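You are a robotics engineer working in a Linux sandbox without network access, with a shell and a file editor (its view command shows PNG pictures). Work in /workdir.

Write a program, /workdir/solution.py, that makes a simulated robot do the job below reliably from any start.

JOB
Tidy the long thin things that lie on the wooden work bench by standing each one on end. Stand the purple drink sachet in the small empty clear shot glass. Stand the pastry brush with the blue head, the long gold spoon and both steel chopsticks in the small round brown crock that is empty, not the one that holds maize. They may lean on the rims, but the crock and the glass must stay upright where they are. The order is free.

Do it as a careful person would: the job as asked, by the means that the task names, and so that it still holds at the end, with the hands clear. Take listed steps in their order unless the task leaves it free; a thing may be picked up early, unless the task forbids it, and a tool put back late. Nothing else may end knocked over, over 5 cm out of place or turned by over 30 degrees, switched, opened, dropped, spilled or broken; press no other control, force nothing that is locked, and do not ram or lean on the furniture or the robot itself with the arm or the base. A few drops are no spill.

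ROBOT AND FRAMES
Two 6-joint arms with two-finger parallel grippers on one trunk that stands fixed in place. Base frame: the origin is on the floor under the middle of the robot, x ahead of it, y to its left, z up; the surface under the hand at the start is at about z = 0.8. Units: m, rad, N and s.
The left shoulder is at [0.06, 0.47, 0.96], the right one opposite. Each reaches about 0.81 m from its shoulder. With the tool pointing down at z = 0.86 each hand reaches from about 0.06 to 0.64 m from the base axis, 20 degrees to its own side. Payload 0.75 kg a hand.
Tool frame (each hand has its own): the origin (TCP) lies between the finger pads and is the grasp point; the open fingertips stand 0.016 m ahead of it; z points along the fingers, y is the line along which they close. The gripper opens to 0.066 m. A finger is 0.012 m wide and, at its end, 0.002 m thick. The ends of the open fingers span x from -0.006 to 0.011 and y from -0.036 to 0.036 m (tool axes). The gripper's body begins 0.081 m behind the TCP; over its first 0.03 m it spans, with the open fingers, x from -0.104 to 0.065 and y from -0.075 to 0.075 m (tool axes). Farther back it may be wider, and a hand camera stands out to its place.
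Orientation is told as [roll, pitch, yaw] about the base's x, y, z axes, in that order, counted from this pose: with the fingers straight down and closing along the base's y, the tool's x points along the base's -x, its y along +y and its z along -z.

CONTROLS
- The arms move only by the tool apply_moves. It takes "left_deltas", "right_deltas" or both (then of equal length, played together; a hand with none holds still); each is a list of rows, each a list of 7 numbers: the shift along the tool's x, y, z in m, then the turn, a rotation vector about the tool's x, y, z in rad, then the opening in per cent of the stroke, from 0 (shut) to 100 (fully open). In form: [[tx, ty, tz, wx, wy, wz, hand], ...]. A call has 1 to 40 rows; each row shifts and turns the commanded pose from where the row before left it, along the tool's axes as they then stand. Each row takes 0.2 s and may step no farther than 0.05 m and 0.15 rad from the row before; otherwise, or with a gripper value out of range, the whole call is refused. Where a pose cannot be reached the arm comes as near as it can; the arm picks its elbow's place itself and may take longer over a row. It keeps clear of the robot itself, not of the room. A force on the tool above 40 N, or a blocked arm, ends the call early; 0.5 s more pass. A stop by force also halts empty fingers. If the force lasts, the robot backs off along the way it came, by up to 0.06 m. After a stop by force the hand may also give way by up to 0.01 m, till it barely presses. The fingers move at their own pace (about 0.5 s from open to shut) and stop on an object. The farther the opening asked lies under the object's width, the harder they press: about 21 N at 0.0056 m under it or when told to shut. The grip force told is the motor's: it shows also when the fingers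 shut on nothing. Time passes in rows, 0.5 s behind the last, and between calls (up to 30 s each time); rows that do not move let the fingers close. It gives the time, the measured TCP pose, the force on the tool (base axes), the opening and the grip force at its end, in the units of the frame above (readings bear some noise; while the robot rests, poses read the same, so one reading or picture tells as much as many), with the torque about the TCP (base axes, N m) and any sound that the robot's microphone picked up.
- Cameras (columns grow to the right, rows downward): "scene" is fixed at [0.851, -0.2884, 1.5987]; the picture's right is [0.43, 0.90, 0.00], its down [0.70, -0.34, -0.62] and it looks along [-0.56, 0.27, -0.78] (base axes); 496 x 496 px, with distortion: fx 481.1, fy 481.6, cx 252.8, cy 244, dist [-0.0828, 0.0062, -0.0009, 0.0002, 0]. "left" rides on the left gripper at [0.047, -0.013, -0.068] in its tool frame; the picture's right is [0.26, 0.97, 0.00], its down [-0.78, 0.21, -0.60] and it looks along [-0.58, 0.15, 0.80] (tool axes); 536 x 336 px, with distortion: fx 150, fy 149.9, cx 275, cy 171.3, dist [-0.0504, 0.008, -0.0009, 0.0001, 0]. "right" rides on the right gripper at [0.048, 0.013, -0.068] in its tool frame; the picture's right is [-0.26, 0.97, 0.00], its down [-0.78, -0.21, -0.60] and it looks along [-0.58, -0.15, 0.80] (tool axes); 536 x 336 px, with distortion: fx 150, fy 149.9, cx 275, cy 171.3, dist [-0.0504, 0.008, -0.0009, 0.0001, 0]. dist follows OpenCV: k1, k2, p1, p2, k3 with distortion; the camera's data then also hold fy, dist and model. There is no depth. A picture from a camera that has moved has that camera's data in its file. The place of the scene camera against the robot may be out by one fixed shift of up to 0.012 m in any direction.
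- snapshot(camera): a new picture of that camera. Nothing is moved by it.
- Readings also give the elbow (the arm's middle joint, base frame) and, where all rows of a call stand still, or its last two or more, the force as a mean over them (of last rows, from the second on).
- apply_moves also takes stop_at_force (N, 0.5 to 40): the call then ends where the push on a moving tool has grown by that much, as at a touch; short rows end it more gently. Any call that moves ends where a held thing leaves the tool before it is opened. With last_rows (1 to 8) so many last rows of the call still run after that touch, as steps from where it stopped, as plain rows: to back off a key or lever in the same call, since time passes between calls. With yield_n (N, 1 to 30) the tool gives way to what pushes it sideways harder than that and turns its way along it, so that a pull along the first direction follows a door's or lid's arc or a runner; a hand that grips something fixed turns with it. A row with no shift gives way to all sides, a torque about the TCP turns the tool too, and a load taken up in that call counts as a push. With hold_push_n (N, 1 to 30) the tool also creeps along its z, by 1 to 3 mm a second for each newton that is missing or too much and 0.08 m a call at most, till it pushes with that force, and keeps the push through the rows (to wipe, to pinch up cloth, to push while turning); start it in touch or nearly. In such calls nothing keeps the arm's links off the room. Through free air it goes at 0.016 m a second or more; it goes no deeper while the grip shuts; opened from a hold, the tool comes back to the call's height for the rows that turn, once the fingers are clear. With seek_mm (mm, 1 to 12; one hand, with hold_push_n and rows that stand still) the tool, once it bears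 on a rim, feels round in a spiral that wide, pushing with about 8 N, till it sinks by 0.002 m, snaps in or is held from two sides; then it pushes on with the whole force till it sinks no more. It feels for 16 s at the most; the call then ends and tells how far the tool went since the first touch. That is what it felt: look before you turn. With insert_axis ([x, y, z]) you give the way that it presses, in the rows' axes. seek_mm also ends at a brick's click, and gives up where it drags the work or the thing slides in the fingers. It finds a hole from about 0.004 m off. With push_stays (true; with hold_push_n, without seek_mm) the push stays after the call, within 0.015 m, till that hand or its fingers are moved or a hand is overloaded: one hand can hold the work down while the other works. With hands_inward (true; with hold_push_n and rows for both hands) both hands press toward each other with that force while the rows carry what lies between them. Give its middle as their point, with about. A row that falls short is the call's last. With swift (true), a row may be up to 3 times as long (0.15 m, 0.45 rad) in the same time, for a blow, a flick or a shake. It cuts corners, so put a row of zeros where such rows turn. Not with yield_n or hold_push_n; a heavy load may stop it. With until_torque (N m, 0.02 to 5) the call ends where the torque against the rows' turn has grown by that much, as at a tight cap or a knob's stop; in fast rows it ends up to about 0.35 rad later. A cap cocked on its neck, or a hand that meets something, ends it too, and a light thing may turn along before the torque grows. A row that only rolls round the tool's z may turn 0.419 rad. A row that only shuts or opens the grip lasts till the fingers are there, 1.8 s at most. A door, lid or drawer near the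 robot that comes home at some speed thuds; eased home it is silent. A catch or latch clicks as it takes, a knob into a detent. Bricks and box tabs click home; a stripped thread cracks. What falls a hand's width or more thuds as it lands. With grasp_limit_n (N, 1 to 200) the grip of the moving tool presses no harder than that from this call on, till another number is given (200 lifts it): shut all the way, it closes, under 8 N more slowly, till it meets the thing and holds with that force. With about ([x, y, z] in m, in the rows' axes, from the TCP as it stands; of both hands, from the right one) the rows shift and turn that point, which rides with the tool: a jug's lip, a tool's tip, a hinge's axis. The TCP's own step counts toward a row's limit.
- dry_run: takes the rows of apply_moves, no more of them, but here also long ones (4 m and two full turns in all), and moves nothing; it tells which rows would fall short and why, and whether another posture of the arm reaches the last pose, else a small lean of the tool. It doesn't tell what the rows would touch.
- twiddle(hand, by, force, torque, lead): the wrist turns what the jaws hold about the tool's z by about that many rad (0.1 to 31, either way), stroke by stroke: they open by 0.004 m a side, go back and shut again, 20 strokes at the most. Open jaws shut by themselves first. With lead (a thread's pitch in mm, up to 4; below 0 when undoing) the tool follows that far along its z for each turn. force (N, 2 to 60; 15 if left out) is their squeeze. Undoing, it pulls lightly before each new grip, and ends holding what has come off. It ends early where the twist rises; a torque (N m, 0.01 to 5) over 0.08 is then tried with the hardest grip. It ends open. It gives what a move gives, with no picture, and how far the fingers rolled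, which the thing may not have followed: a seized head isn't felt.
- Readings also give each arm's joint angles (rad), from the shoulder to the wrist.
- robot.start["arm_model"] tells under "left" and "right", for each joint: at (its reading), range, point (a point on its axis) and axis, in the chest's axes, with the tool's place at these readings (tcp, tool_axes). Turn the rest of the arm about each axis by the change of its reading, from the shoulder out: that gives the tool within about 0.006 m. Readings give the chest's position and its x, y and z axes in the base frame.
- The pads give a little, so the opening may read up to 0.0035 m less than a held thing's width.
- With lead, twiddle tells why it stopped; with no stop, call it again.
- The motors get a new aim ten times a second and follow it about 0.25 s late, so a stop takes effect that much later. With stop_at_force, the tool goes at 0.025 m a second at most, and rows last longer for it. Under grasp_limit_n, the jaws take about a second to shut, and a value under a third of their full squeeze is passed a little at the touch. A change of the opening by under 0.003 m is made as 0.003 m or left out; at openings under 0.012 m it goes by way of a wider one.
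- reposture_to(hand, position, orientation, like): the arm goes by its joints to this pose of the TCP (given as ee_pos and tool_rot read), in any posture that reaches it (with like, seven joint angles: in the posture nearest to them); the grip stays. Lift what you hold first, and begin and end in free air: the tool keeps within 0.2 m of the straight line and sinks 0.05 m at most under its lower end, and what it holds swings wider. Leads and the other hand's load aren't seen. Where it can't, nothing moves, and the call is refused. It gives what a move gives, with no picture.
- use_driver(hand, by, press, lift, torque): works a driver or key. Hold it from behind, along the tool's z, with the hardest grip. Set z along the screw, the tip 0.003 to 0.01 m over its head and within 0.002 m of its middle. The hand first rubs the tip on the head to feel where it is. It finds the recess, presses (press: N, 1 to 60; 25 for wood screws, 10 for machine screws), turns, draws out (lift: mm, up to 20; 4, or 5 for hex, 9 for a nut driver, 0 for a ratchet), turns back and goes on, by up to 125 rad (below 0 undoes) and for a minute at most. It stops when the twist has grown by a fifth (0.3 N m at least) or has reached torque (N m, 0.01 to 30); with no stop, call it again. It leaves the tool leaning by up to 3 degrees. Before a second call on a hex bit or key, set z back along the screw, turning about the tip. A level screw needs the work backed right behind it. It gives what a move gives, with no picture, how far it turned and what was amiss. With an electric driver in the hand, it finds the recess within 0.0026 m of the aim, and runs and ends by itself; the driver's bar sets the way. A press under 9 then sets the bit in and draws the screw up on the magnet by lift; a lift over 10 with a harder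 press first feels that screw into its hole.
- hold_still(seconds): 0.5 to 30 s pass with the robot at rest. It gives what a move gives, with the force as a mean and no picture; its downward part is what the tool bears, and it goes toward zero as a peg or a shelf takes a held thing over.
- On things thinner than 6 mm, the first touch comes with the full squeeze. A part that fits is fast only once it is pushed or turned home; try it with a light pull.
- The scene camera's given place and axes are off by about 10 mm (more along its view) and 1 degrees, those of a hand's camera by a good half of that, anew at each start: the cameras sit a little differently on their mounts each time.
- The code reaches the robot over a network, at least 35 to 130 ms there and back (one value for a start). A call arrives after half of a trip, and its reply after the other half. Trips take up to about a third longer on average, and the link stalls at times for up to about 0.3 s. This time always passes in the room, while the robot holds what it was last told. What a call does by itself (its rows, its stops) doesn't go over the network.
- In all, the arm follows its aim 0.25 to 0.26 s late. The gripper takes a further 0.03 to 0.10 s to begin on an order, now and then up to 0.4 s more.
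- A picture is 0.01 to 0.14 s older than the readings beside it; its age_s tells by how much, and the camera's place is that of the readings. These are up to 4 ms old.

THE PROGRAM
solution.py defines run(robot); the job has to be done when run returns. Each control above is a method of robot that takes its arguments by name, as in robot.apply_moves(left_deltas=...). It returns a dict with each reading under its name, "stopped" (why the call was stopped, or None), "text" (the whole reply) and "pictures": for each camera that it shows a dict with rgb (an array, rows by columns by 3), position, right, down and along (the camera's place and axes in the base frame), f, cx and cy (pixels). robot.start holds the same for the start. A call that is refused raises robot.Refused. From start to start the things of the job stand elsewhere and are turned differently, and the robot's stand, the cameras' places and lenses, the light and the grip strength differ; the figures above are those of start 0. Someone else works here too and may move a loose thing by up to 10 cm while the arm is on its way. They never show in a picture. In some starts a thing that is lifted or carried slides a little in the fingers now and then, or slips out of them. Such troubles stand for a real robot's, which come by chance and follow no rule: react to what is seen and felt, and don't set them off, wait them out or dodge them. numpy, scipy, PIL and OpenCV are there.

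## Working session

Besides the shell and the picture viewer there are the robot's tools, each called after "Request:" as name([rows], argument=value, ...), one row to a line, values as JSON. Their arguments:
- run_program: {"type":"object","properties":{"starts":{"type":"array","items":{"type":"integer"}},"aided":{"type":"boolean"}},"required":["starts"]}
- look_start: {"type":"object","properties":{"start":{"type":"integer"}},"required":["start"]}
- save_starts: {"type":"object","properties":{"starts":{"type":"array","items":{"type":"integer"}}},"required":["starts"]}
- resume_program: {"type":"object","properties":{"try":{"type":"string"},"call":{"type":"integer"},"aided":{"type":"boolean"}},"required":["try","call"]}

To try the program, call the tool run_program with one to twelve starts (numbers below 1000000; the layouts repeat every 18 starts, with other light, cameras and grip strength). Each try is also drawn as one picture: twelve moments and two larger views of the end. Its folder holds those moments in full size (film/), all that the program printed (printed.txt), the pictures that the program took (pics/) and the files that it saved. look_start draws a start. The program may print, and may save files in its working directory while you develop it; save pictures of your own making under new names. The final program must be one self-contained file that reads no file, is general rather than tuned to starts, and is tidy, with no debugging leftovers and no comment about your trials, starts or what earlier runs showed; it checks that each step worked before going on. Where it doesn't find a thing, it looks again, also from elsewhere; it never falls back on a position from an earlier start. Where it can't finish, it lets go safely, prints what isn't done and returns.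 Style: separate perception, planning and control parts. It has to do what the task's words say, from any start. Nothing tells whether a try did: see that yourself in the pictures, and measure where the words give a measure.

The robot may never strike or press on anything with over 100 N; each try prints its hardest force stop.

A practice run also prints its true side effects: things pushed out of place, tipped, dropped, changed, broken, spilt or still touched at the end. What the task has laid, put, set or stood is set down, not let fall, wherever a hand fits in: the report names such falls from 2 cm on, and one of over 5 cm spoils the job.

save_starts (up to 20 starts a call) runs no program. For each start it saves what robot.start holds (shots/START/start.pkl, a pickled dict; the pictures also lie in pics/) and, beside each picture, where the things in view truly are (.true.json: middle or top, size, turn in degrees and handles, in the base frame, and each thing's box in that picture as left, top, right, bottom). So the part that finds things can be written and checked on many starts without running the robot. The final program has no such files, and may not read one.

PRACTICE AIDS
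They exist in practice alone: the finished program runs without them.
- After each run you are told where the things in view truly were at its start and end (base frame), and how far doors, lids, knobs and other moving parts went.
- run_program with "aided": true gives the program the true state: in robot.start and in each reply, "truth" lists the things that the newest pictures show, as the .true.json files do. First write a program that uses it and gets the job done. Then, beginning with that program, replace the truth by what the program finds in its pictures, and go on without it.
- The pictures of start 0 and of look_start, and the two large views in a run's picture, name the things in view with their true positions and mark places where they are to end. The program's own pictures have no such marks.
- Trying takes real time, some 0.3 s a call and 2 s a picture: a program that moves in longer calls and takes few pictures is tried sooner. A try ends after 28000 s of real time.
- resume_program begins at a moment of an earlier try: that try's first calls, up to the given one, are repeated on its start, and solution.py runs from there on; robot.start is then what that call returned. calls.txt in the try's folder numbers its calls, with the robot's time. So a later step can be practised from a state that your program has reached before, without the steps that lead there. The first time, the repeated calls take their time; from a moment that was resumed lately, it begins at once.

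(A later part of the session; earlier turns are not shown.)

View /workdir/pics/a.png

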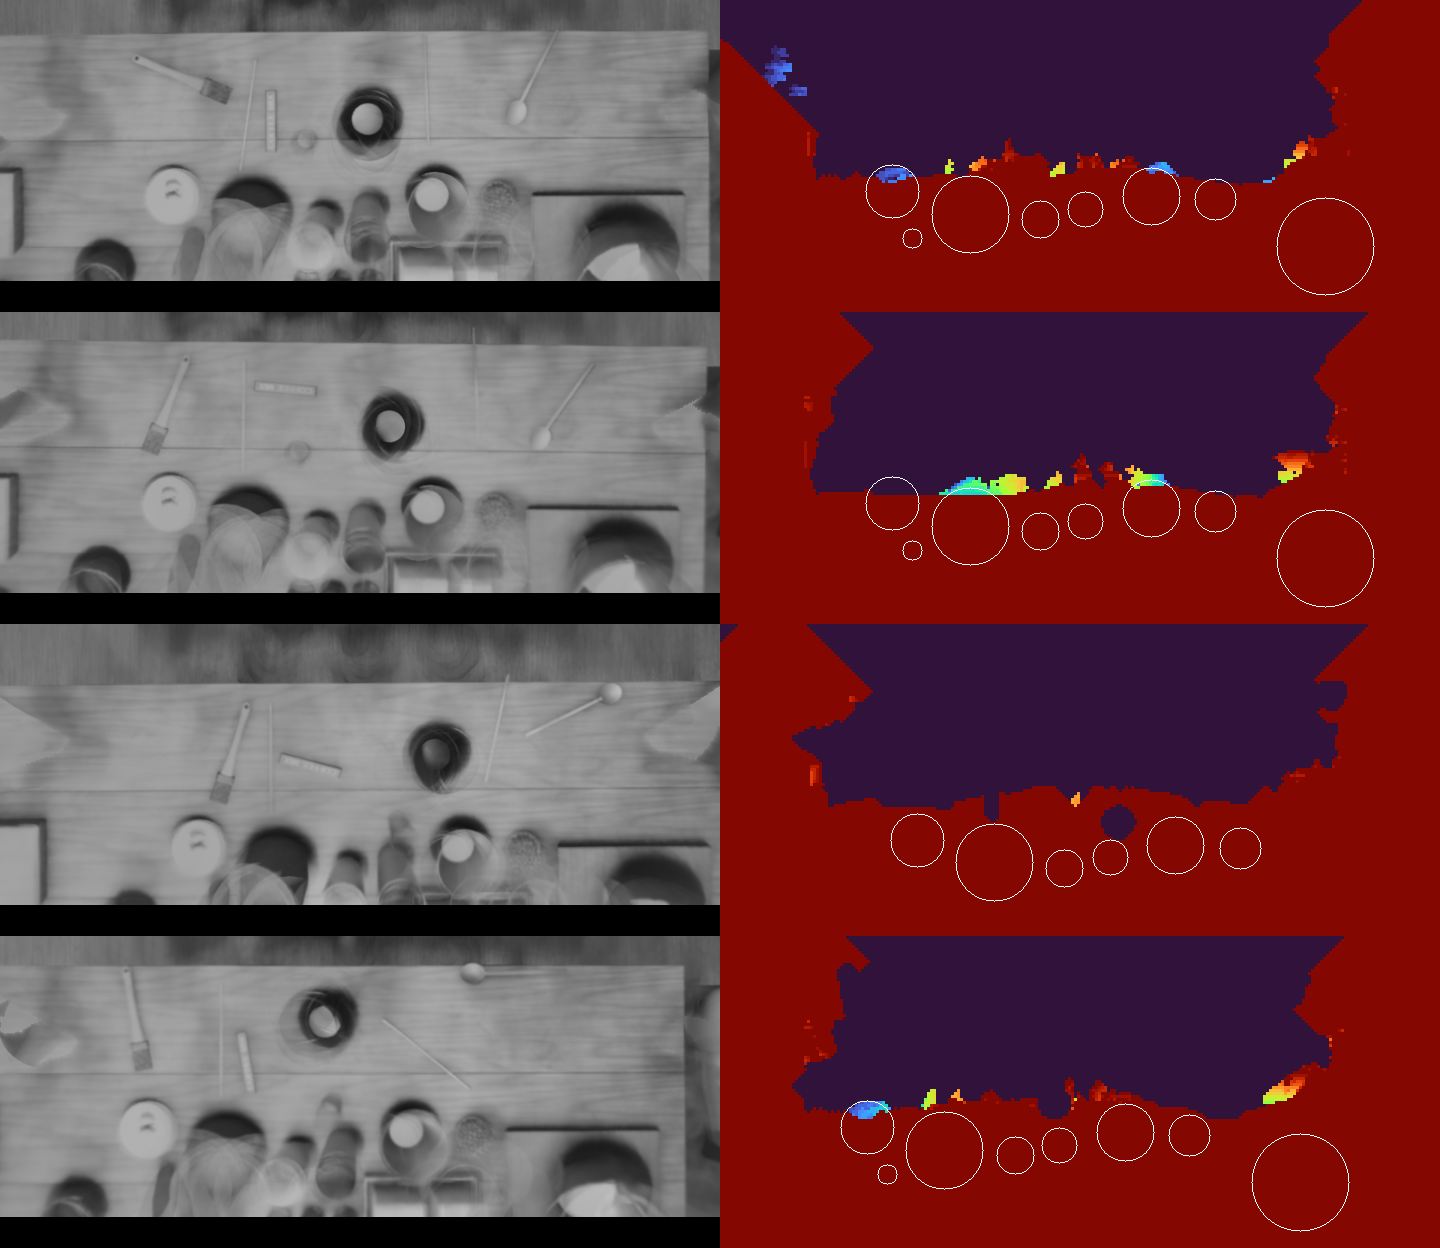

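```bash
cd /workdir && ls && ls src dev runs && wc -l src/*.py && cat src/p0_head.py src/p1_kin.py src/p2_cam.py
```

```text
dev
pics
runs
shots
solution.py
src
start0
dev:
__pycache__
base.py
build.sh
chk.py
data.py
fit1.py
fit2.py
fit3.py
fit4.py
main.py
mont.py
rec.py
sfm.py
sub.py
t_all.py
t_cal.py
t_clu.py
t_col.py
t_df.py
t_ev.py
t_fing.py
t_fing2.py
t_force.py
t_gl.py
t_hv.py
t_lag.py
t_log.py
t_mos.py
t_mos2.py
t_ortho.py
t_plan.py
t_rod.py
t_rod2.py
t_rod3.py
t_shape.py
t_survey.py
t_track.py
t_ves.py
t_ves2.py
t_ves3.py
t_ves4.py
tools_truth.py
tworld.py

runs:
002_start3
003_start0
004_start0
004_start21
005_start0
005_start6
006_start0
006_start1
007_start0
008_start101
008_start102
008_start103
008_start104
008_start105
008_start106
009_start107
009_start108
009_start109
009_start110
009_start111
009_start112
009_start113
009_start114

src:
p0_head.py
p1_kin.py
p2_cam.py
p3_world.py
p4_see.py
p5_plan.py
p6_ctl.py
   24 src/p0_head.py
  128 src/p1_kin.py
  221 src/p2_cam.py
  186 src/p3_world.py
  228 src/p4_see.py
  291 src/p5_plan.py
  220 src/p6_ctl.py
 1298 total
"""Stand the long thin things on the bench on end: the sachet in the shot glass, the rest in the empty crock.

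The file has four parts: kinematics, perception, planning and control.
"""
import itertools
from dataclasses import dataclass, field
from functools import cached_property

import cv2
import numpy as np
from scipy import ndimage, optimize, spatial
from scipy.spatial.transform import Rotation

HANDS = ("right", "left")
SIDE = {"right": -1.0, "left": 1.0}
BENCH_Z = 0.8
UP = np.array([0.0, 0.0, 1.0])
TOOL_DOWN = np.diag([-1.0, 1.0, -1.0])
STROKE = 0.066
TIP_Z = 0.016
TIP_X = (-0.001, 0.0086)
FINGER_FLARE = 0.2
FINGER_THICKENING = 0.41


# ----------------------------------------------------------------------------------------------------------------
# Kinematics
# ----------------------------------------------------------------------------------------------------------------

def unit(v):
    v = np.asarray(v, float)
    return v / np.linalg.norm(v, axis=-1, keepdims=True)


def heading(angle):
    """Level unit vectors with these bearings."""
    angle = np.asarray(angle, float)
    return np.stack([np.cos(angle), np.sin(angle), np.zeros_like(angle)], -1)


def wrap(angle):
    return (angle + np.pi) % (2 * np.pi) - np.pi


def turn(vector):
    """Rotation matrices of rotation vectors."""
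    return Rotation.from_rotvec(vector).as_matrix()


def turn_vector(matrix):
    return Rotation.from_matrix(matrix).as_rotvec()


def about(axis, angle):
    """Rotation matrices about the x (0), y (1) or z (2) axis."""
    angle = np.asarray(angle, float)
    i, j = (axis + 1) % 3, (axis + 2) % 3
    matrix = np.zeros(angle.shape + (3, 3))
    matrix[..., axis, axis] = 1.0
    matrix[..., i, i] = matrix[..., j, j] = np.cos(angle)
    matrix[..., j, i] = np.sin(angle)
    matrix[..., i, j] = -np.sin(angle)
    return matrix


def apply(matrices, vectors):
    return np.einsum("...ij,...j->...i", matrices, vectors)


def level_grid(xs, ys, z):
    return np.stack(np.meshgrid(xs, ys, [z], indexing="ij"), -1)[:, :, 0]


def search(score, starts, spread, rounds=6, count=150):
    """The best few parameter sets and their scores, by a random search that narrows from round to round."""
    best, random = np.atleast_2d(starts), np.random.default_rng(0)
    for step in range(rounds):
        trials = best[random.integers(len(best), size=count)]
        trials = np.concatenate([best, trials + 0.6 ** step * np.asarray(spread) * random.normal(size=trials.shape)])
        scores = score(trials)
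        order = np.argsort(-scores)[:6]
        best = trials[order]
    return best, scores[order]


class ArmModel:
    """Closed-form kinematics of one arm, for any batch of postures.

    A posture holds six angles: waist bearing, upper arm dip, elbow bend, forearm roll, wrist pitch, wrist roll.
    """

    JOINTS = [0, 1, 3, 4, 5, 6]
    WRIST_TO_TOOL = np.array([[0.0, 0.0, 1.0], [0.0, 1.0, 0.0], [-1.0, 0.0, 0.0]])

    def __init__(self, model, chest_place, chest_axes):
        points = np.array(model["point"])[self.JOINTS] @ chest_axes + chest_place
        axes = np.array(model["axis"])[self.JOINTS] @ chest_axes
        tcp = np.array(model["tcp"]) @ chest_axes + chest_place
        tool = (np.array(model["tool_axes"]) @ chest_axes).T
        self.shoulder, elbow, wrist = points[1], points[2], points[4]
        self.upper = np.linalg.norm(elbow - self.shoulder)
        self.fore = np.linalg.norm(wrist - elbow)
        self.hand = np.linalg.norm(tcp - wrist)
        readings = np.array(model["at"])[self.JOINTS]
        posture = self.solve(tcp, tool, np.sign(readings[4]))
        self.sign = np.sign((self.joint_axes(posture)[1] * axes).sum(1))
        self.zero = posture - self.sign * readings
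        self.limits = np.sort(self.zero[:, None] + self.sign[:, None] * np.array(model["range"])[self.JOINTS], 1)

    def posture(self, readings):
        return self.zero + self.sign * np.array(readings)[self.JOINTS]

    def readings(self, posture):
        return np.insert(self.sign * (posture - self.zero), 2, 0.0)

    def frames(self, q):
        """Elbow, wrist and TCP places, and the axes of the forearm and of the tool."""
        waist = about(2, q[..., 0])
        forearm = waist @ about(1, q[..., 1] + q[..., 2])
        elbow = self.shoulder + self.upper * (waist @ about(1, q[..., 1]))[..., 0]
        wrist = elbow + self.fore * forearm[..., 0]
        tool = forearm @ about(0, q[..., 3]) @ about(1, q[..., 4]) @ about(0, q[..., 5]) @ self.WRIST_TO_TOOL
        return elbow, wrist, wrist + self.hand * tool[..., 2], forearm, tool

    def pose(self, q):
        _, _, tcp, _, tool = self.frames(q)
        return tcp, tool

    def joint_axes(self, q):
        """A point on each joint's axis, and the axis."""
        elbow, wrist, _, forearm, tool = self.frames(q)
        shoulder = np.broadcast_to(self.shoulder, wrist.shape)
        pitch = (forearm @ about(0, q[..., 3]))[..., 1]
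        axes = [np.broadcast_to(UP, wrist.shape), forearm[..., 1], forearm[..., 1], forearm[..., 0], pitch, tool[..., 2]]
        return np.stack([shoulder, shoulder, elbow, wrist, wrist, wrist], -2), np.stack(axes, -2)

    def solve(self, tcp, tool, branch=1.0):
        """Elbow-up postures for tool poses, with the wrist pitch of the branch's sign. NaN where out of reach."""
        reach = tcp - self.hand * tool[..., 2] - self.shoulder
        length = np.linalg.norm(reach, axis=-1)
        bearing = np.arctan2(reach[..., 1], reach[..., 0])
        cosine = (length ** 2 - self.upper ** 2 - self.fore ** 2) / (2 * self.upper * self.fore)
        bend = np.arccos(np.where(np.abs(cosine) <= 1.0, cosine, np.nan))
        dip = -np.arcsin(reach[..., 2] / length)
        dip = dip - np.arctan2(self.fore * np.sin(bend), self.upper + self.fore * np.cos(bend))
        forearm = about(2, bearing) @ about(1, dip + bend)
        m = np.swapaxes(forearm, -1, -2) @ tool @ self.WRIST_TO_TOOL.T
        pitch = branch * np.arccos(np.clip(m[..., 0, 0], -1.0, 1.0))
        fore_roll = np.arctan2(branch * m[..., 1, 0], -branch * m[..., 2, 0])
        wrist_roll = np.arctan2(branch * m[..., 0, 1], branch * m[..., 0, 2])
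        return np.stack([bearing, dip, bend, fore_roll, pitch, wrist_roll], -1)


# ----------------------------------------------------------------------------------------------------------------
# Perception: cameras and their calibration
# ----------------------------------------------------------------------------------------------------------------

class Picture:
    """One picture with its camera. `place` and `axes` are the told pose until the calibration corrects them."""

    def __init__(self, data, hand, posture):
        self.rgb = np.ascontiguousarray(data["rgb"], np.uint8)
        self.hand, self.posture = hand, posture
        self.told_place = self.place = np.array(data["position"], float)
        axes = np.array([data["right"], data["down"], data["along"]], float).T
        self.told_axes = self.axes = Rotation.from_matrix(axes).as_matrix()
        self.focal = np.array([data["f"], data.get("fy", data["f"])], float)
        self.centre = np.array([data["cx"], data["cy"]], float) - 0.5
        self.dist = np.array(data.get("dist", np.zeros(5)), float)
        self.free = np.ones(self.rgb.shape[:2], bool)

    @cached_property
    def tones(self):
        """Log brightness, redness and blueness of each pixel, less the bench's. NaN where the own fingers are."""
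        red, green, blue = cv2.split(cv2.GaussianBlur(np.log(self.rgb + np.float32(20)), (0, 0), 0.6))
        tones = cv2.merge([(red + green + blue) / 3, 2.5 * (red - green), 2 * blue - red - green])
        tones[~self.free] = np.nan
        spots = level_grid(np.arange(0.36, 0.6, 0.01), np.arange(-0.6, 0.6, 0.01), BENCH_Z).reshape(-1, 3)
        spots = spots[self.shows(spots)]
        spots = spots[np.argsort(np.linalg.norm(spots - self.place, axis=1))[:900]]
        values = sample(tones, self.project(spots), np.nan) if len(spots) else tones[self.free]
        return tones - np.nanmedian(values, 0)

    def shows(self, points):
        return sample(self.free.astype(np.float32), self.project(points)) > 0.99

    def pixels(self, local):
        """Pixels of points given in the camera's axes; far outside the picture for points that it can't show."""
        depth = np.maximum(local[..., 2], 1e-6)
        x, y = local[..., 0] / depth, local[..., 1] / depth
        r2 = x * x + y * y
        k1, k2, p1, p2, k3 = self.dist
        corner = 1.5 * ((np.array(self.rgb.shape[1::-1]) / 2 / self.focal) ** 2).sum()
        hidden = (r2 > corner) | (local[..., 2] < 0.005)
        r2 = np.minimum(r2, corner)
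        gain = 1 + r2 * (k1 + r2 * (k2 + r2 * k3))
        bent = np.stack([x * gain + 2 * p1 * x * y + p2 * (r2 + 2 * x * x),
                         y * gain + p1 * (r2 + 2 * y * y) + 2 * p2 * x * y], -1)
        return np.where(hidden[..., None], -1e4, bent * self.focal + self.centre)

    def project(self, points):
        return self.pixels((points - self.place) @ self.axes)

    def local_rays(self, pixels):
        matrix = np.array([[self.focal[0], 0, self.centre[0]], [0, self.focal[1], self.centre[1]], [0, 0, 1]])
        flat = cv2.undistortPointsIter(np.asarray(pixels, float).reshape(-1, 1, 2), matrix, self.dist, None, None,
                                       (cv2.TERM_CRITERIA_COUNT, 20, 0)).reshape(-1, 2)
        return unit(np.c_[flat, np.ones(len(flat))])

    def on_level(self, pixels, z):
        """Where the pixels' rays meet the level plane at height z."""
        rays = self.local_rays(pixels) @ self.axes.T
        return self.place + rays * ((z - self.place[2]) / np.minimum(rays[:, 2:], -1e-6))


def sample(image, pixels, outside=0.0):
    """Bilinear samples of an image at an array of (column, row) pairs."""
    flat = pixels.reshape(-1, 2).astype(np.float32)
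    width = 1024
    padded = np.zeros((-(-len(flat) // width) * width, 2), np.float32)
    padded[:len(flat)] = flat
    values = cv2.remap(image, padded.reshape(-1, width, 2), None, cv2.INTER_LINEAR,
                       borderMode=cv2.BORDER_CONSTANT, borderValue=(outside,) * 4)
    return values.reshape((-1,) + image.shape[2:])[:len(flat)].reshape(pixels.shape[:-1] + image.shape[2:])


def finger_distance(pictures):
    """Signed distance in pixels to the open fingers' outline: the part that stays dark in one hand's pictures."""
    zoom = 3
    bright = np.percentile([p.rgb.max(2) for p in pictures], 85, axis=0).astype(np.float32)
    low, high = np.percentile(bright[90:220, 170:380], [8, 75])
    big = cv2.resize(bright, None, fx=zoom, fy=zoom, interpolation=cv2.INTER_CUBIC)
    parts, _ = ndimage.label(big < (low + high) / 2)
    large = np.flatnonzero(np.bincount(parts.ravel()) > 0.01 * parts.size)
    fingers = np.isin(parts, large[large > 0])
    distance = np.where(fingers, 0.5 - ndimage.distance_transform_edt(fingers),
                        ndimage.distance_transform_edt(~fingers) - 0.5) / zoom
    return cv2.resize(distance.astype(np.float32), bright.shape[::-1], interpolation=cv2.INTER_AREA)


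def keypoints(picture):
    """Rays (camera axes) and descriptors of a picture's SIFT points."""
    grey = cv2.resize(cv2.cvtColor(picture.rgb, cv2.COLOR_RGB2GRAY), None, fx=2, fy=2, interpolation=cv2.INTER_CUBIC)
    mask = cv2.resize(cv2.erode(picture.free.astype(np.uint8), np.ones((7, 7), np.uint8)), grey.shape[::-1])
    points, descriptors = cv2.SIFT_create(contrastThreshold=0.015).detectAndCompute(grey, mask)
    if descriptors is None:
        return np.zeros((0, 3)), np.zeros((0, 128), np.float32)
    small = np.array([p.size < 16 for p in points])
    pixels = (np.array([p.pt for p in points]) - 0.75) / 2
    return picture.local_rays(pixels[small]), np.sqrt(descriptors / descriptors.sum(1, keepdims=True))[small]


def match_keypoints(first, second, keys_a, keys_b, gate):
    """Pairs of rays that look alike and lie within `gate` rad of each other's epipolar plane."""
    (rays_a, looks_a), (rays_b, looks_b) = keys_a, keys_b
    if min(len(rays_a), len(rays_b)) < 10 or np.linalg.norm(second.place - first.place) < 0.02:
        return np.zeros((0, 3)), np.zeros((0, 3))
    a, b = (rays_a @ first.axes.T).astype(np.float32), (rays_b @ second.axes.T).astype(np.float32)
    base = unit(second.place - first.place).astype(np.float32)
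    normals = unit(np.cross(base, a)).astype(np.float32)
    likeness = looks_a @ looks_b.T
    likeness[(np.abs(normals @ b.T) > gate) | ((a @ base)[:, None] < (b @ base)[None] - gate)] = 0
    rows, best = np.arange(len(a)), likeness.argmax(1)
    top = likeness[rows, best]
    mutual = likeness.argmax(0)[best] == rows
    likeness[rows, best] = 0
    good = mutual & (top > 0.88) & (1 - top < 0.55 * (1 - likeness.max(1)))
    return rays_a[good], rays_b[best[good]]


def finger_outline():
    """Points (tool frame) on the edges that bound the open fingertips as the hand's camera sees them."""
    inner = STROKE / 2
    points = [(x, inner, TIP_Z) for x in (0.0015, 0.004, 0.006)]
    for back in (0.004, 0.009, 0.014):
        points += [(TIP_X[0] - FINGER_FLARE * back, inner, TIP_Z - back),
                   (TIP_X[1] + FINGER_FLARE * back, inner + 0.002 + FINGER_THICKENING * back, TIP_Z - back)]
    return np.concatenate([points, np.array(points) * [1, -1, 1]])


class Calibration:
    """Each arm's joint offsets and the true seat of its camera, found from the pictures themselves.

    It fits the points that several pictures share, the height of the bench top and the outline of the fingertips.
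    """

    SPREAD = np.r_[0.005, 0.005, 0.006, 0.03, 0.03, 0.03, [0.006] * 3, [0.008] * 3]

    def __init__(self, arms, mounts):
        self.arms, self.mounts = arms, mounts
        self.values = {hand: np.zeros(12) for hand in HANDS}
        self.fingers, self.free = {}, {}

    def offsets(self, hand):
        return self.values[hand][:6]

    def mount(self, hand, values=None):
        """The camera's place and axes in the tool frame."""
        values = self.values[hand] if values is None else values
        place, axes = self.mounts[hand]
        return place + axes @ values[6:9], axes @ turn(values[9:12])

    def camera_poses(self, hand, postures, places, axes, values):
        points, joint_axes = self.arms[hand].joint_axes(postures)
        places, axes = places + axes @ values[6:9], axes @ turn(values[9:12])
        for joint in range(5, -1, -1):
            shift = turn(joint_axes[:, joint] * values[joint])
            places, axes = points[:, joint] + apply(shift, places - points[:, joint]), shift @ axes
        return places, axes

    def correct(self, picture):
        places, axes = self.camera_poses(picture.hand, picture.posture[None], picture.told_place[None],
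                                         picture.told_axes[None], self.values[picture.hand])
        picture.place, picture.axes = places[0], axes[0]
        picture.free = self.free.get(picture.hand, picture.free)
        return picture

    def fit(self, pictures):
        """Calibrates from pictures taken with open fingers. Returns how many matched points agree with the result."""
        for hand in HANDS:
            self.fingers[hand] = finger_distance([p for p in pictures if p.hand == hand])
            self.free[hand] = self.fingers[hand] > 2.5
        keys = [keypoints(self.correct(p)) for p in pictures]
        agreeing = 0
        for gate, scales, fine in ((0.15, (6, 4, 3, 2, 1.5, 1, 1), False), (0.02, (1.5, 1, 1, 0.7, 0.5, 0.5), True)):
            found = [(i, j) + match_keypoints(pictures[i], pictures[j], keys[i], keys[j], gate)
                     for i, j in itertools.combinations(range(len(pictures)), 2)]
            matches = (np.concatenate([np.full(len(a), i) for i, _, a, _ in found]),
                       np.concatenate([np.full(len(a), j) for _, j, a, _ in found]),
                       np.concatenate([a for _, _, a, _ in found]), np.concatenate([b for _, _, _, b in found]))
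            agreeing = self._adjust(pictures, matches, scales, fine)
            for picture in pictures:
                self.correct(picture)
        return agreeing

    def _errors(self, x, pictures, matches):
        """Errors in pixels: off the epipolar plane, off the bench plane, off the fingers' outline."""
        places, axes, outline = np.zeros((len(pictures), 3)), np.zeros((len(pictures), 3, 3)), []
        for hand, values in zip(HANDS, x.reshape(2, 12)):
            own = [k for k, p in enumerate(pictures) if p.hand == hand]
            told = [np.array([getattr(pictures[k], name) for k in own]) for name in ("posture", "told_place", "told_axes")]
            places[own], axes[own] = self.camera_poses(hand, *told, values)
            place, mount_axes = self.mount(hand, values)
            pixels = pictures[own[0]].pixels((finger_outline() - place) @ mount_axes)
            outline.append(ndimage.map_coordinates(self.fingers[hand], pixels.T[::-1], order=1, mode="nearest"))
        i, j, rays_a, rays_b = matches
        a, b, base = apply(axes[i], rays_a), apply(axes[j], rays_b), places[j] - places[i]
        normal_a, normal_b = np.cross(base, a), np.cross(base, b)
        focal = pictures[0].focal[0]
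        epipolar = focal * (normal_a * b).sum(1) / np.sqrt((normal_a ** 2).sum(1) + (normal_b ** 2).sum(1))
        far_a = (BENCH_Z - places[i, 2]) / np.minimum(a[:, 2], -0.01)
        far_b = (BENCH_Z - places[j, 2]) / np.minimum(b[:, 2], -0.01)
        gap = far_a[:, None] * a - far_b[:, None] * b - base
        along = unit(base[:, :2] + 1e-9)
        slant = np.hypot(far_a ** 2 / (places[i, 2] - BENCH_Z), far_b ** 2 / (places[j, 2] - BENCH_Z))
        bench = np.where(np.maximum(far_a, far_b) < 0.55, focal * (gap[:, :2] * along).sum(1) / slant, 100.0)
        return epipolar, bench, np.concatenate(outline)

    def _adjust(self, pictures, matches, scales, fine):
        """Gauss-Newton steps with a robust weight whose scale shrinks from step to step."""
        x = np.concatenate([self.values[hand] for hand in HANDS])
        spread = np.tile(self.SPREAD, 2)
        for scale in scales:
            epipolar, bench, outline = self._errors(x, pictures, matches)
            fits = 1 / (1 + (epipolar / scale) ** 2) ** 2
            weights = np.r_[fits, fine * fits / (1 + (bench / scale) ** 2) ** 2, fine * 8 / (1 + (outline / 3) ** 2)]
            errors = np.r_[epipolar, bench, outline]
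            slopes = np.array([(np.concatenate(self._errors(x + step, pictures, matches)) - errors) / 1e-5
                               for step in 1e-5 * np.eye(len(x))])
            x = x - np.linalg.solve((slopes * weights) @ slopes.T + np.diag(spread ** -2.0),
                                    slopes @ (weights * errors) + x / spread ** 2)
        self.values = dict(zip(HANDS, x.reshape(2, 12)))
        return int((np.abs(self._errors(x, pictures, matches)[0]) < 0.5).sum())
```

```bash
cd /workdir && cat src/p3_world.py src/p4_see.py
```

```text
# ----------------------------------------------------------------------------------------------------------------
# The things of the job, and what is known about where they are
# ----------------------------------------------------------------------------------------------------------------

@dataclass(frozen=True)
class VesselKind:
    """A round vessel: its radii at some heights over the bench, and how the tones step at its outline and mouth."""
    name: str
    heights: tuple
    outer: tuple
    inner: tuple
    floor: float
    mouth: tuple
    shade: tuple
    mouth_shade: tuple
    clear: bool

    @property
    def height(self):
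        return self.heights[-1]


CROCK = VesselKind("crock", heights=(0.0, 0.02, 0.04, 0.06, 0.075, 0.09, 0.101),
                   outer=(0.036, 0.053, 0.059, 0.057, 0.053, 0.045, 0.044),
                   inner=(0.028, 0.045, 0.052, 0.05, 0.046, 0.036, 0.037), floor=0.005, mouth=(0.037, 0.094),
                   shade=(1.0, -2.0, 0.0), mouth_shade=(1.5, 0.5, -1.0), clear=False)
GLASS = VesselKind("shot glass", heights=(0.0, 0.057), outer=(0.019, 0.0235), inner=(0.014, 0.0205), floor=0.008,
                   mouth=(0.023, 0.057), shade=(10.0, 0.0, 4.0), mouth_shade=(10.0, 0.0, 4.0), clear=True)


@dataclass(frozen=True)
class Kind:
    """A long thing. Stations are measured from its foot, the end that it is to stand on.

    Each of its parts has the station where it ends and a tint: weights that make its tones, less the bench's, one or more.
    """
    name: str
    stations: tuple
    half_widths: tuple
    thickness: float
    parts: tuple
    grips: tuple
    squeeze: float
    home: VesselKind
    reversible: bool

    @property
    def length(self):
        return self.stations[-1]

    @property
    def marks(self):
        """The stations at which its outline is looked for."""
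        return np.linspace(0.002, self.length - 0.002, round(self.length / 0.004))

    def split(self, stations):
        """For each part: which of these stations it holds, and its tint."""
        starts = [0.0] + [end for end, _ in self.parts]
        return [((stations >= start) & (stations < end), tint) for start, (end, tint) in zip(starts, self.parts)]

    def half_width(self, station):
        return np.interp(station, self.stations, self.half_widths)

    def cloud(self):
        """Middles of balls as wide as its thickness that fill it (along, across, out of its face)."""
        radius = self.thickness / 2
        points = []
        for station in np.linspace(radius, self.length - radius, round(self.length / 0.006)):
            side = max(self.half_width(station) - radius, 0.0)
            points += [(station, across, 0.0) for across in np.linspace(-side, side, 1 + int(side / 0.003))]
        return np.array(points)


SACHET = Kind("drink sachet", stations=(0.0, 0.125), half_widths=(0.011, 0.011), thickness=0.008,
              parts=((0.125, (0, 0, 4)),), grips=(0.09, 0.1, 0.11), squeeze=10.0, home=GLASS, reversible=True)
BRUSH = Kind("pastry brush", stations=(0.0, 0.058, 0.059, 0.095, 0.206), half_widths=(0.018, 0.018, 0.0125, 0.009, 0.0085),
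             thickness=0.011, parts=((0.058, (0, 0, 2.5)), (0.206, None)), grips=(0.14, 0.155, 0.17, 0.185),
             squeeze=20.0, home=CROCK, reversible=False)
SPOON = Kind("long spoon", stations=(0.0, 0.005, 0.012, 0.025, 0.038, 0.045, 0.05, 0.211),
             half_widths=(0.003, 0.012, 0.017, 0.02, 0.017, 0.012, 0.0035, 0.0035), thickness=0.005,
             parts=((0.05, None), (0.211, (0, -15, 0))), grips=(0.14, 0.155, 0.17, 0.185),
             squeeze=20.0, home=CROCK, reversible=False)
CHOPSTICK = Kind("steel chopstick", stations=(0.0, 0.224), half_widths=(0.003, 0.003), thickness=0.003,
                 parts=((0.224, (0, 0, 10)),), grips=(0.14, 0.155, 0.17, 0.185, 0.2), squeeze=20.0, home=CROCK, reversible=True)
JOB = (SACHET, BRUSH, SPOON, CHOPSTICK, CHOPSTICK)


@dataclass
class Rod:
    """A long thing at a place. The columns of `axes` run along it from the foot, across it and out of its face."""
    kind: Kind
    foot: np.ndarray
    axes: np.ndarray

    @classmethod
    def lying(cls, kind, place):
        """Flat on the bench, with its middle's x and y and its bearing given. Also for a batch of these."""
        along = heading(place[..., 2])
        middle = place * [1, 1, 0] + (BENCH_Z + kind.thickness / 2) * UP
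        return cls(kind, middle - along * kind.length / 2, np.stack([along, np.cross(UP, along), 0 * along + UP], -1))

    @property
    def place(self):
        return np.r_[self.middle[:2], np.arctan2(self.axes[1, 0], self.axes[0, 0])]

    @property
    def middle(self):
        return self.at(self.kind.length / 2)

    def at(self, station):
        return self.foot + np.multiply.outer(station, self.axes[:, 0])

    def reversed(self):
        return Rod(self.kind, self.at(self.kind.length), self.axes * [-1, -1, 1])

    def placed(self, origin, axes):
        """This rod, given in a frame, in the base frame."""
        return Rod(self.kind, origin + axes @ self.foot, axes @ self.axes)

    def seen_from(self, origin, axes):
        return Rod(self.kind, (self.foot - origin) @ axes, axes.T @ self.axes)

    def cloud(self):
        return self.foot + self.kind.cloud() @ self.axes.T

    def distance(self, points):
        """About how far points are from its surface."""
        along, across, out = np.moveaxis((points - self.foot) @ self.axes, -1, 0)
        radius = self.kind.thickness / 2
        nearest = np.clip(along, radius, self.kind.length - radius)
        beside = np.maximum(np.abs(across) - np.maximum(self.kind.half_width(nearest) - radius, 0.0), 0.0)
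        return np.sqrt((along - nearest) ** 2 + beside ** 2 + out ** 2) - radius


@dataclass
class Vessel:
    kind: VesselKind
    centre: np.ndarray

    def polar(self, points):
        return np.hypot(points[..., 0] - self.centre[0], points[..., 1] - self.centre[1]), points[..., 2] - BENCH_Z

    def distance(self, points):
        """About how far points are from it, taken as a solid."""
        radius, height = self.polar(points)
        beside = radius - np.interp(height, self.kind.heights, self.kind.outer)
        over = height - self.kind.height
        return np.hypot(np.maximum(beside, 0.0), np.maximum(over, 0.0)) + np.minimum(np.maximum(beside, over), 0.0)

    def room(self, points):
        """How far points in it or over it are from its wall."""
        radius, height = self.polar(points)
        beside = np.interp(height, self.kind.heights, self.kind.inner) - radius
        over = height - self.kind.height
        return np.where(over > 0, np.hypot(np.maximum(beside, 0.0), over), beside)


class Clutter:
    """The other things on the bench, as a map of heights."""

    CELL = 0.006
    X = np.arange(0.24, 0.86, CELL)
    Y = np.arange(-0.72, 0.72, CELL)
    Z = np.arange(BENCH_Z + CELL / 2, 1.14, CELL)
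    TOP = 1.0

    def __init__(self, heights):
        self.heights = heights
        free = self.Z > heights[..., None]
        self.field = ((ndimage.distance_transform_edt(free) - 0.5) * self.CELL).astype(np.float32)

    def distance(self, points):
        cells = np.rint((points - [self.X[0], self.Y[0], self.Z[0]]) / self.CELL).astype(int)
        inside = np.clip(cells, 0, np.array(self.field.shape) - 1)
        beyond = np.linalg.norm(cells - inside, axis=-1) * self.CELL
        return np.hypot(np.maximum(self.field[inside[..., 0], inside[..., 1], inside[..., 2]], 0.0), beyond)


@dataclass
class World:
    clutter: Clutter
    vessels: dict = field(default_factory=dict)
    lying: list = field(default_factory=list)
    standing: list = field(default_factory=list)


# ----------------------------------------------------------------------------------------------------------------
# Perception: finding the things in the pictures
# ----------------------------------------------------------------------------------------------------------------

def soft(value, half):
    """Rises from zero to one, and is a half where the value is `half`. Keeps the sign."""
    return value * np.abs(value) / (value * value + half * half)


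def benchlike(tones, slack=1.0):
    """Near one for the tones of the bare bench, and zero for others or for NaN."""
    return np.nan_to_num(1 / (1 + (((tones / np.float32([0.35, 0.25, 0.3])) ** 2).sum(-1) / slack ** 2) ** 3))


def vessel_outline(kind, centres, picture):
    """For vessels at these centres: points on their outlines, the ways out from these, and the share of each."""
    heights, radii = np.array(kind.heights), np.array(kind.outer)
    base = np.c_[centres, np.full(len(centres), BENCH_Z)]
    back = picture.place - base - UP * kind.height / 2
    across = unit(np.cross(UP, back))
    angles = np.linspace(0, 2 * np.pi, 21)[:, None]
    outward = np.cos(angles) * across[:, None] + np.sin(angles) * np.cross(unit(back), across)[:, None]
    normals = outward + (back * radii.max() / (back ** 2).sum(1, keepdims=True))[:, None]
    level = np.linalg.norm(normals[..., :2], axis=-1, keepdims=True)
    ring = (level * radii + normals[..., 2:] * heights).argmax(-1)[..., None]
    corners = base[:, None] + radii[ring] * normals * [1, 1, 0] / level + heights[ring] * UP
    sides = np.diff(corners, axis=1)
    points = np.concatenate([corners[:, :-1] + share * sides for share in (0.25, 0.75)], 1)
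    lengths = np.tile(np.linalg.norm(sides, axis=-1), 2)
    return points, np.tile(unit(outward[:, 1:] + outward[:, :-1]), (2, 1)), lengths / lengths.sum(1, keepdims=True)


def vessel_mouth(kind, centres, picture):
    """Like the outline, for the edge of the mouth. The ways point to its lighter side."""
    radius, height = kind.mouth
    outward = heading(np.linspace(0, 2 * np.pi, 20, endpoint=False))
    middles = np.c_[centres, np.full(len(centres), BENCH_Z + height)]
    back = picture.place - middles
    doubled = kind.clear * ((back * height / back[:, 2:]) @ outward.T > radius - kind.outer[0])
    return middles[:, None] + radius * outward, outward * (1 - 2 * doubled[..., None]), 1 / len(outward)


def either_side(picture, points, outward):
    """The tones just inside these points and just outside them. NaN where they aren't shown."""
    pixels = picture.project(points)
    step = picture.project(points + 0.001 * outward) - pixels
    step *= 1.3 / np.maximum(np.linalg.norm(step, axis=-1, keepdims=True), 1e-6)
    return sample(picture.tones, pixels - step, np.nan), sample(picture.tones, pixels + step, np.nan)


def vessel_scores(kind, centres, pictures):
    """How much of a vessel's outline and mouth the pictures show at each centre, from 0 for none to 1 for all."""
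    total, weight = np.zeros(len(centres)), np.full(len(centres), 1.0)
    for picture in pictures:
        distance = np.linalg.norm(np.c_[centres, np.full(len(centres), BENCH_Z)] - picture.place, axis=1)
        near = np.flatnonzero(distance < 0.45)
        for edge, shade in ((vessel_outline, kind.shade), (vessel_mouth, kind.mouth_shade)) if len(near) else ():
            points, outward, shares = edge(kind, centres[near], picture)
            inside, outside = either_side(picture, points, outward)
            step = (outside - inside) @ np.float32(shade)
            shown = np.isfinite(step) * shares * np.minimum(0.25 / distance[near, None], 1.0) ** 2
            likely = benchlike(outside) * benchlike(inside, 1.7) if kind.clear else 1.0
            total[near] += (shown * likely * soft(np.nan_to_num(step), 1.0)).sum(1)
            weight[near] += shown.sum(1)
    return total / weight


def peaks(scores, size, count):
    """The indices of the highest local maxima of a map."""
    found = np.argwhere(scores == ndimage.maximum_filter(scores, size))
    return found[np.argsort(-scores[tuple(found.T)])[:count]]


def vessel_candidates(kind, pictures, xs, ys):
    """Vessels that the pictures show in this area, with their scores, the better first."""
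    centres = level_grid(xs, ys, 0.0)[..., :2]
    scores = np.array([vessel_scores(kind, row, pictures) for row in centres])
    found = [search(lambda trials: vessel_scores(kind, trials, pictures), centres[i, j], (0.003, 0.003), 5, 30)
             for i, j in peaks(scores, 7, 6)]
    return sorted([(scores[0], Vessel(kind, best[0])) for best, scores in found], key=lambda pair: -pair[0])


def cross_sections(rods, picture, image):
    """For a batch of rods: the image's values inside, just outside and well outside both edges, at each mark."""
    kind, along = rods.kind, rods.axes[..., 0]
    points = rods.foot[:, None] + kind.marks[:, None] * along[:, None]
    side = unit(np.cross(along, rods.foot - picture.place))
    seen = np.abs(np.einsum("ni,nij->nj", side, rods.axes))
    half = np.hypot(seen[:, 1:2] * kind.half_width(kind.marks), seen[:, 2:] * kind.thickness / 2)
    pixels = picture.project(points)
    step = (picture.project(points + 0.001 * side[:, None]) - pixels) / 0.001
    scale = np.maximum(np.linalg.norm(step, axis=-1), 1e-6)
    edge = np.maximum(half * scale, 1.2)
    offsets = np.multiply.outer([-1, 1], np.add.outer([-1.2, 1.2, 3.6], edge) / scale).swapaxes(0, 1)
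    return sample(image, pixels + offsets[..., None] * step, np.nan)


def edge_evidence(inside, outside, beyond, half):
    """From 0 to 1: how well both edges show, as a step of about `half` or more with calm surroundings."""
    steps = soft(np.linalg.norm(inside - outside, axis=-1), half)
    unrest = soft(np.linalg.norm(outside - beyond, axis=-1), 2 * half)
    return np.sqrt((steps * (1 - 0.7 * unrest)).prod(0))


def lying_evidence(rods, pictures):
    """For a batch of lying rods: the evidence at each mark as a mean over the pictures, and how well it is shown."""
    kind, total, weight = rods.kind, 0.0, 0.0
    for picture in pictures:
        inside, outside, beyond = cross_sections(rods, picture, picture.tones)
        evidence = edge_evidence(inside, outside, beyond, 0.08)
        for part, tint in kind.split(kind.marks):
            if tint:
                evidence[:, part] *= np.clip(((inside - beyond)[:, :, part] @ tint).min(0), 0.0, 1.0)
        points = rods.foot[0] + kind.marks[:, None] * rods.axes[0, :, 0]
        shown = np.isfinite(evidence) * np.minimum(0.25 / np.linalg.norm(points - picture.place, axis=1), 1.0) ** 3
        total, weight = total + shown * np.nan_to_num(evidence), weight + shown
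    return total / np.maximum(weight, 1e-6), weight / (weight + 0.2)


def fit_lying(rod, pictures, spread):
    """The lying rod near this one that the pictures show best, and the evidence for the weaker of its parts."""
    kind = rod.kind
    near = sorted(pictures, key=lambda p: -(p.shows(rod.at(kind.marks)).mean() / np.linalg.norm(p.place - rod.middle) ** 3))[:6]

    def moved(changes):
        return Rod.lying(kind, rod.place + changes @ (rod.axes.T * [[1], [1], [2 / kind.length]]))

    def score(changes):
        evidence, shown = lying_evidence(moved(changes), near)
        return (shown * (evidence - 0.2)).mean(1)

    best = search(score, np.zeros(3), spread * np.array([2.0, 1.0, 1.0]), 7, 80)[0][:1]
    evidence, shown = (values[0] for values in lying_evidence(moved(best), near))
    return moved(best[0]), min((evidence * shown)[part].sum() / (shown[part].sum() + 1) for part, _ in kind.split(kind.marks))


class Mosaic:
    """The bench from straight above, blended from many pictures. Near, steep and unhidden views count most."""

    CELL = 0.002
    POINTS = level_grid(np.arange(0.2, 0.8, CELL), np.arange(-0.72, 0.72, CELL), BENCH_Z + 0.003)

    def __init__(self, pictures):
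        self.pictures = pictures
        total, weight = 0.0, 1e-3
        for picture in pictures:
            tones = sample(picture.tones, picture.project(self.POINTS), np.nan)
            fade = np.minimum(ndimage.distance_transform_edt(np.isfinite(tones[..., 0])) / 10, 1.0)
            tones = np.nan_to_num(tones)
            nearness = 0.25 * (picture.place[2] - BENCH_Z) / ((self.POINTS - picture.place) ** 2).sum(-1)
            share = fade * nearness ** 3 * np.exp(2 * np.minimum(tones[..., 0], 0.0))
            total, weight = total + share[..., None] * tones, weight + share
        self.tones = (total / weight[..., None]).astype(np.float32)
        self.bare = benchlike(self.tones, 1.5) * (weight > 0.002)
        self.on_bench = self.POINTS[..., 0] > np.polyval(self.front_edge(), self.POINTS[..., 1])

    def front_edge(self):
        """The line (x as a polynomial of y) where the floor ends and the bare bench begins."""
        steps = cv2.filter2D(benchlike(self.tones), -1, np.repeat([-1.0, 1.0], 12)[:, None] * np.ones(15))
        xs, ys = self.POINTS[steps[:125].argmax(0), 0, 0], self.POINTS[0, :, 1]
        line = np.array([0.0, np.median(xs)])
        for slack in (0.03, 0.015, 0.008, 0.004):
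            line = np.polyfit(ys, xs, 1, w=1 / (1 + ((xs - np.polyval(line, ys)) / slack) ** 2))
        return line

    def at(self, image, points):
        return sample(image.astype(np.float32), (points[..., 1::-1] - self.POINTS[0, 0, 1::-1]) / self.CELL)

    def proposals(self, kind, known, count):
        """Places where a lying rod's outline, tint and bare surroundings match best, and how bare the latter are."""
        unknown = ndimage.binary_erosion(self.on_bench, iterations=2)
        for thing in known:
            unknown &= thing.distance(self.POINTS) > 0.004
        slopes = np.gradient(self.tones, axis=(0, 1)) * unknown[..., None]
        local = (self.tones - cv2.blur(self.tones, (35, 35))) * unknown[..., None]
        bare = np.where(unknown, self.bare, 0.9)
        reach = self.CELL * round((kind.length / 2 + 0.03) / self.CELL)
        offsets = level_grid(*[np.arange(-reach, reach + 1e-6, self.CELL)] * 2, 0.0)

        def mean_over(image, weights):
            return cv2.filter2D(image.astype(np.float32), -1, weights / weights[weights > 0].sum())

        best = np.zeros((3,) + bare.shape)
        for bearing in np.radians(np.arange(0, 180 if kind.reversible else 360, 2.5)):
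            station = offsets @ heading(bearing) + kind.length / 2
            beside = np.abs(offsets @ heading(bearing + np.pi / 2)) - kind.half_width(station)
            past = np.abs(station - kind.length / 2) - kind.length / 2
            outline = np.exp(-(beside / self.CELL) ** 2) * (past < 0.03)
            shares = [(outline * part) / (outline * part).sum() for part, _ in kind.split(station)]
            across = np.linalg.norm(np.cos(bearing) * slopes[1] - np.sin(bearing) * slopes[0], axis=-1)
            along = np.linalg.norm(np.cos(bearing) * slopes[0] + np.sin(bearing) * slopes[1], axis=-1)
            match = mean_over(soft(across - along, 0.03).clip(0.0),
                              np.mean(shares, 0) - 0.3 * outline * (past > 0) / outline[past > 0].sum())
            for part, tint in kind.split(station):
                if tint:
                    match += 0.5 * mean_over(np.clip(local @ tint, -1.0, 1.0), part & (beside < 0))
            around = mean_over(bare, np.abs(np.maximum(beside, past) - 0.016) < 0.006)
            best = np.where(match * around > best[0], [match * around, np.full(bare.shape, bearing), around], best)
        return [(Rod.lying(kind, np.r_[self.POINTS[i, j, :2], best[1, i, j]]), best[2, i, j]) for i, j in peaks(best[0], 21, count)]

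    def find_lying(self, kind, known):
        """The best rod of this kind that is none of the known things, and the evidence for it."""
        found = [(None, 0.0)]
        for proposal, around in self.proposals(kind, known, 6):
            rod, evidence = fit_lying(proposal, self.pictures, 0.003)
            if all(np.mean(thing.distance(rod.at(kind.marks)) < 0.003) < 0.4 for thing in known):
                found.append((rod, evidence * around))
        return max(found, key=lambda pair: pair[1])

    def clutter(self, known):
        """All else that stands on the bench: what is left of the space over it when the lines of sight are taken out."""
        cells = level_grid(Clutter.X, Clutter.Y, BENCH_Z)
        levels = Clutter.Z[Clutter.Z < Clutter.TOP]
        sights = np.zeros((len(levels),) + cells.shape[:2])
        for picture in self.pictures:
            tones = sample(picture.tones, picture.project(self.POINTS), np.nan)
            clear = benchlike(tones - 0.7 * self.tones * self.bare[..., None], 0.8) * self.bare * self.on_bench
            for count, z in zip(sights, levels):
                count += self.at(clear, picture.place + (cells - picture.place) * (picture.place[2] - BENCH_Z) / max(picture.place[2] - z, 1e-3))
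        explained = np.min([thing.distance(cells + z * UP) for thing in known for z in (0.004, 0.04)], 0) < 0.012
        solid = ndimage.binary_opening((sights[0] < 0.8) & (self.at(self.on_bench, cells - [0.01, 0, 0]) > 0.5) & ~explained, np.ones((3, 3)))
        heights = np.zeros(solid.shape)
        for count, z in zip(sights, levels):
            solid = ndimage.binary_dilation(solid) & (count < 0.8) & ~explained
            heights[solid] = z + Clutter.CELL / 2
        return Clutter(heights)
```

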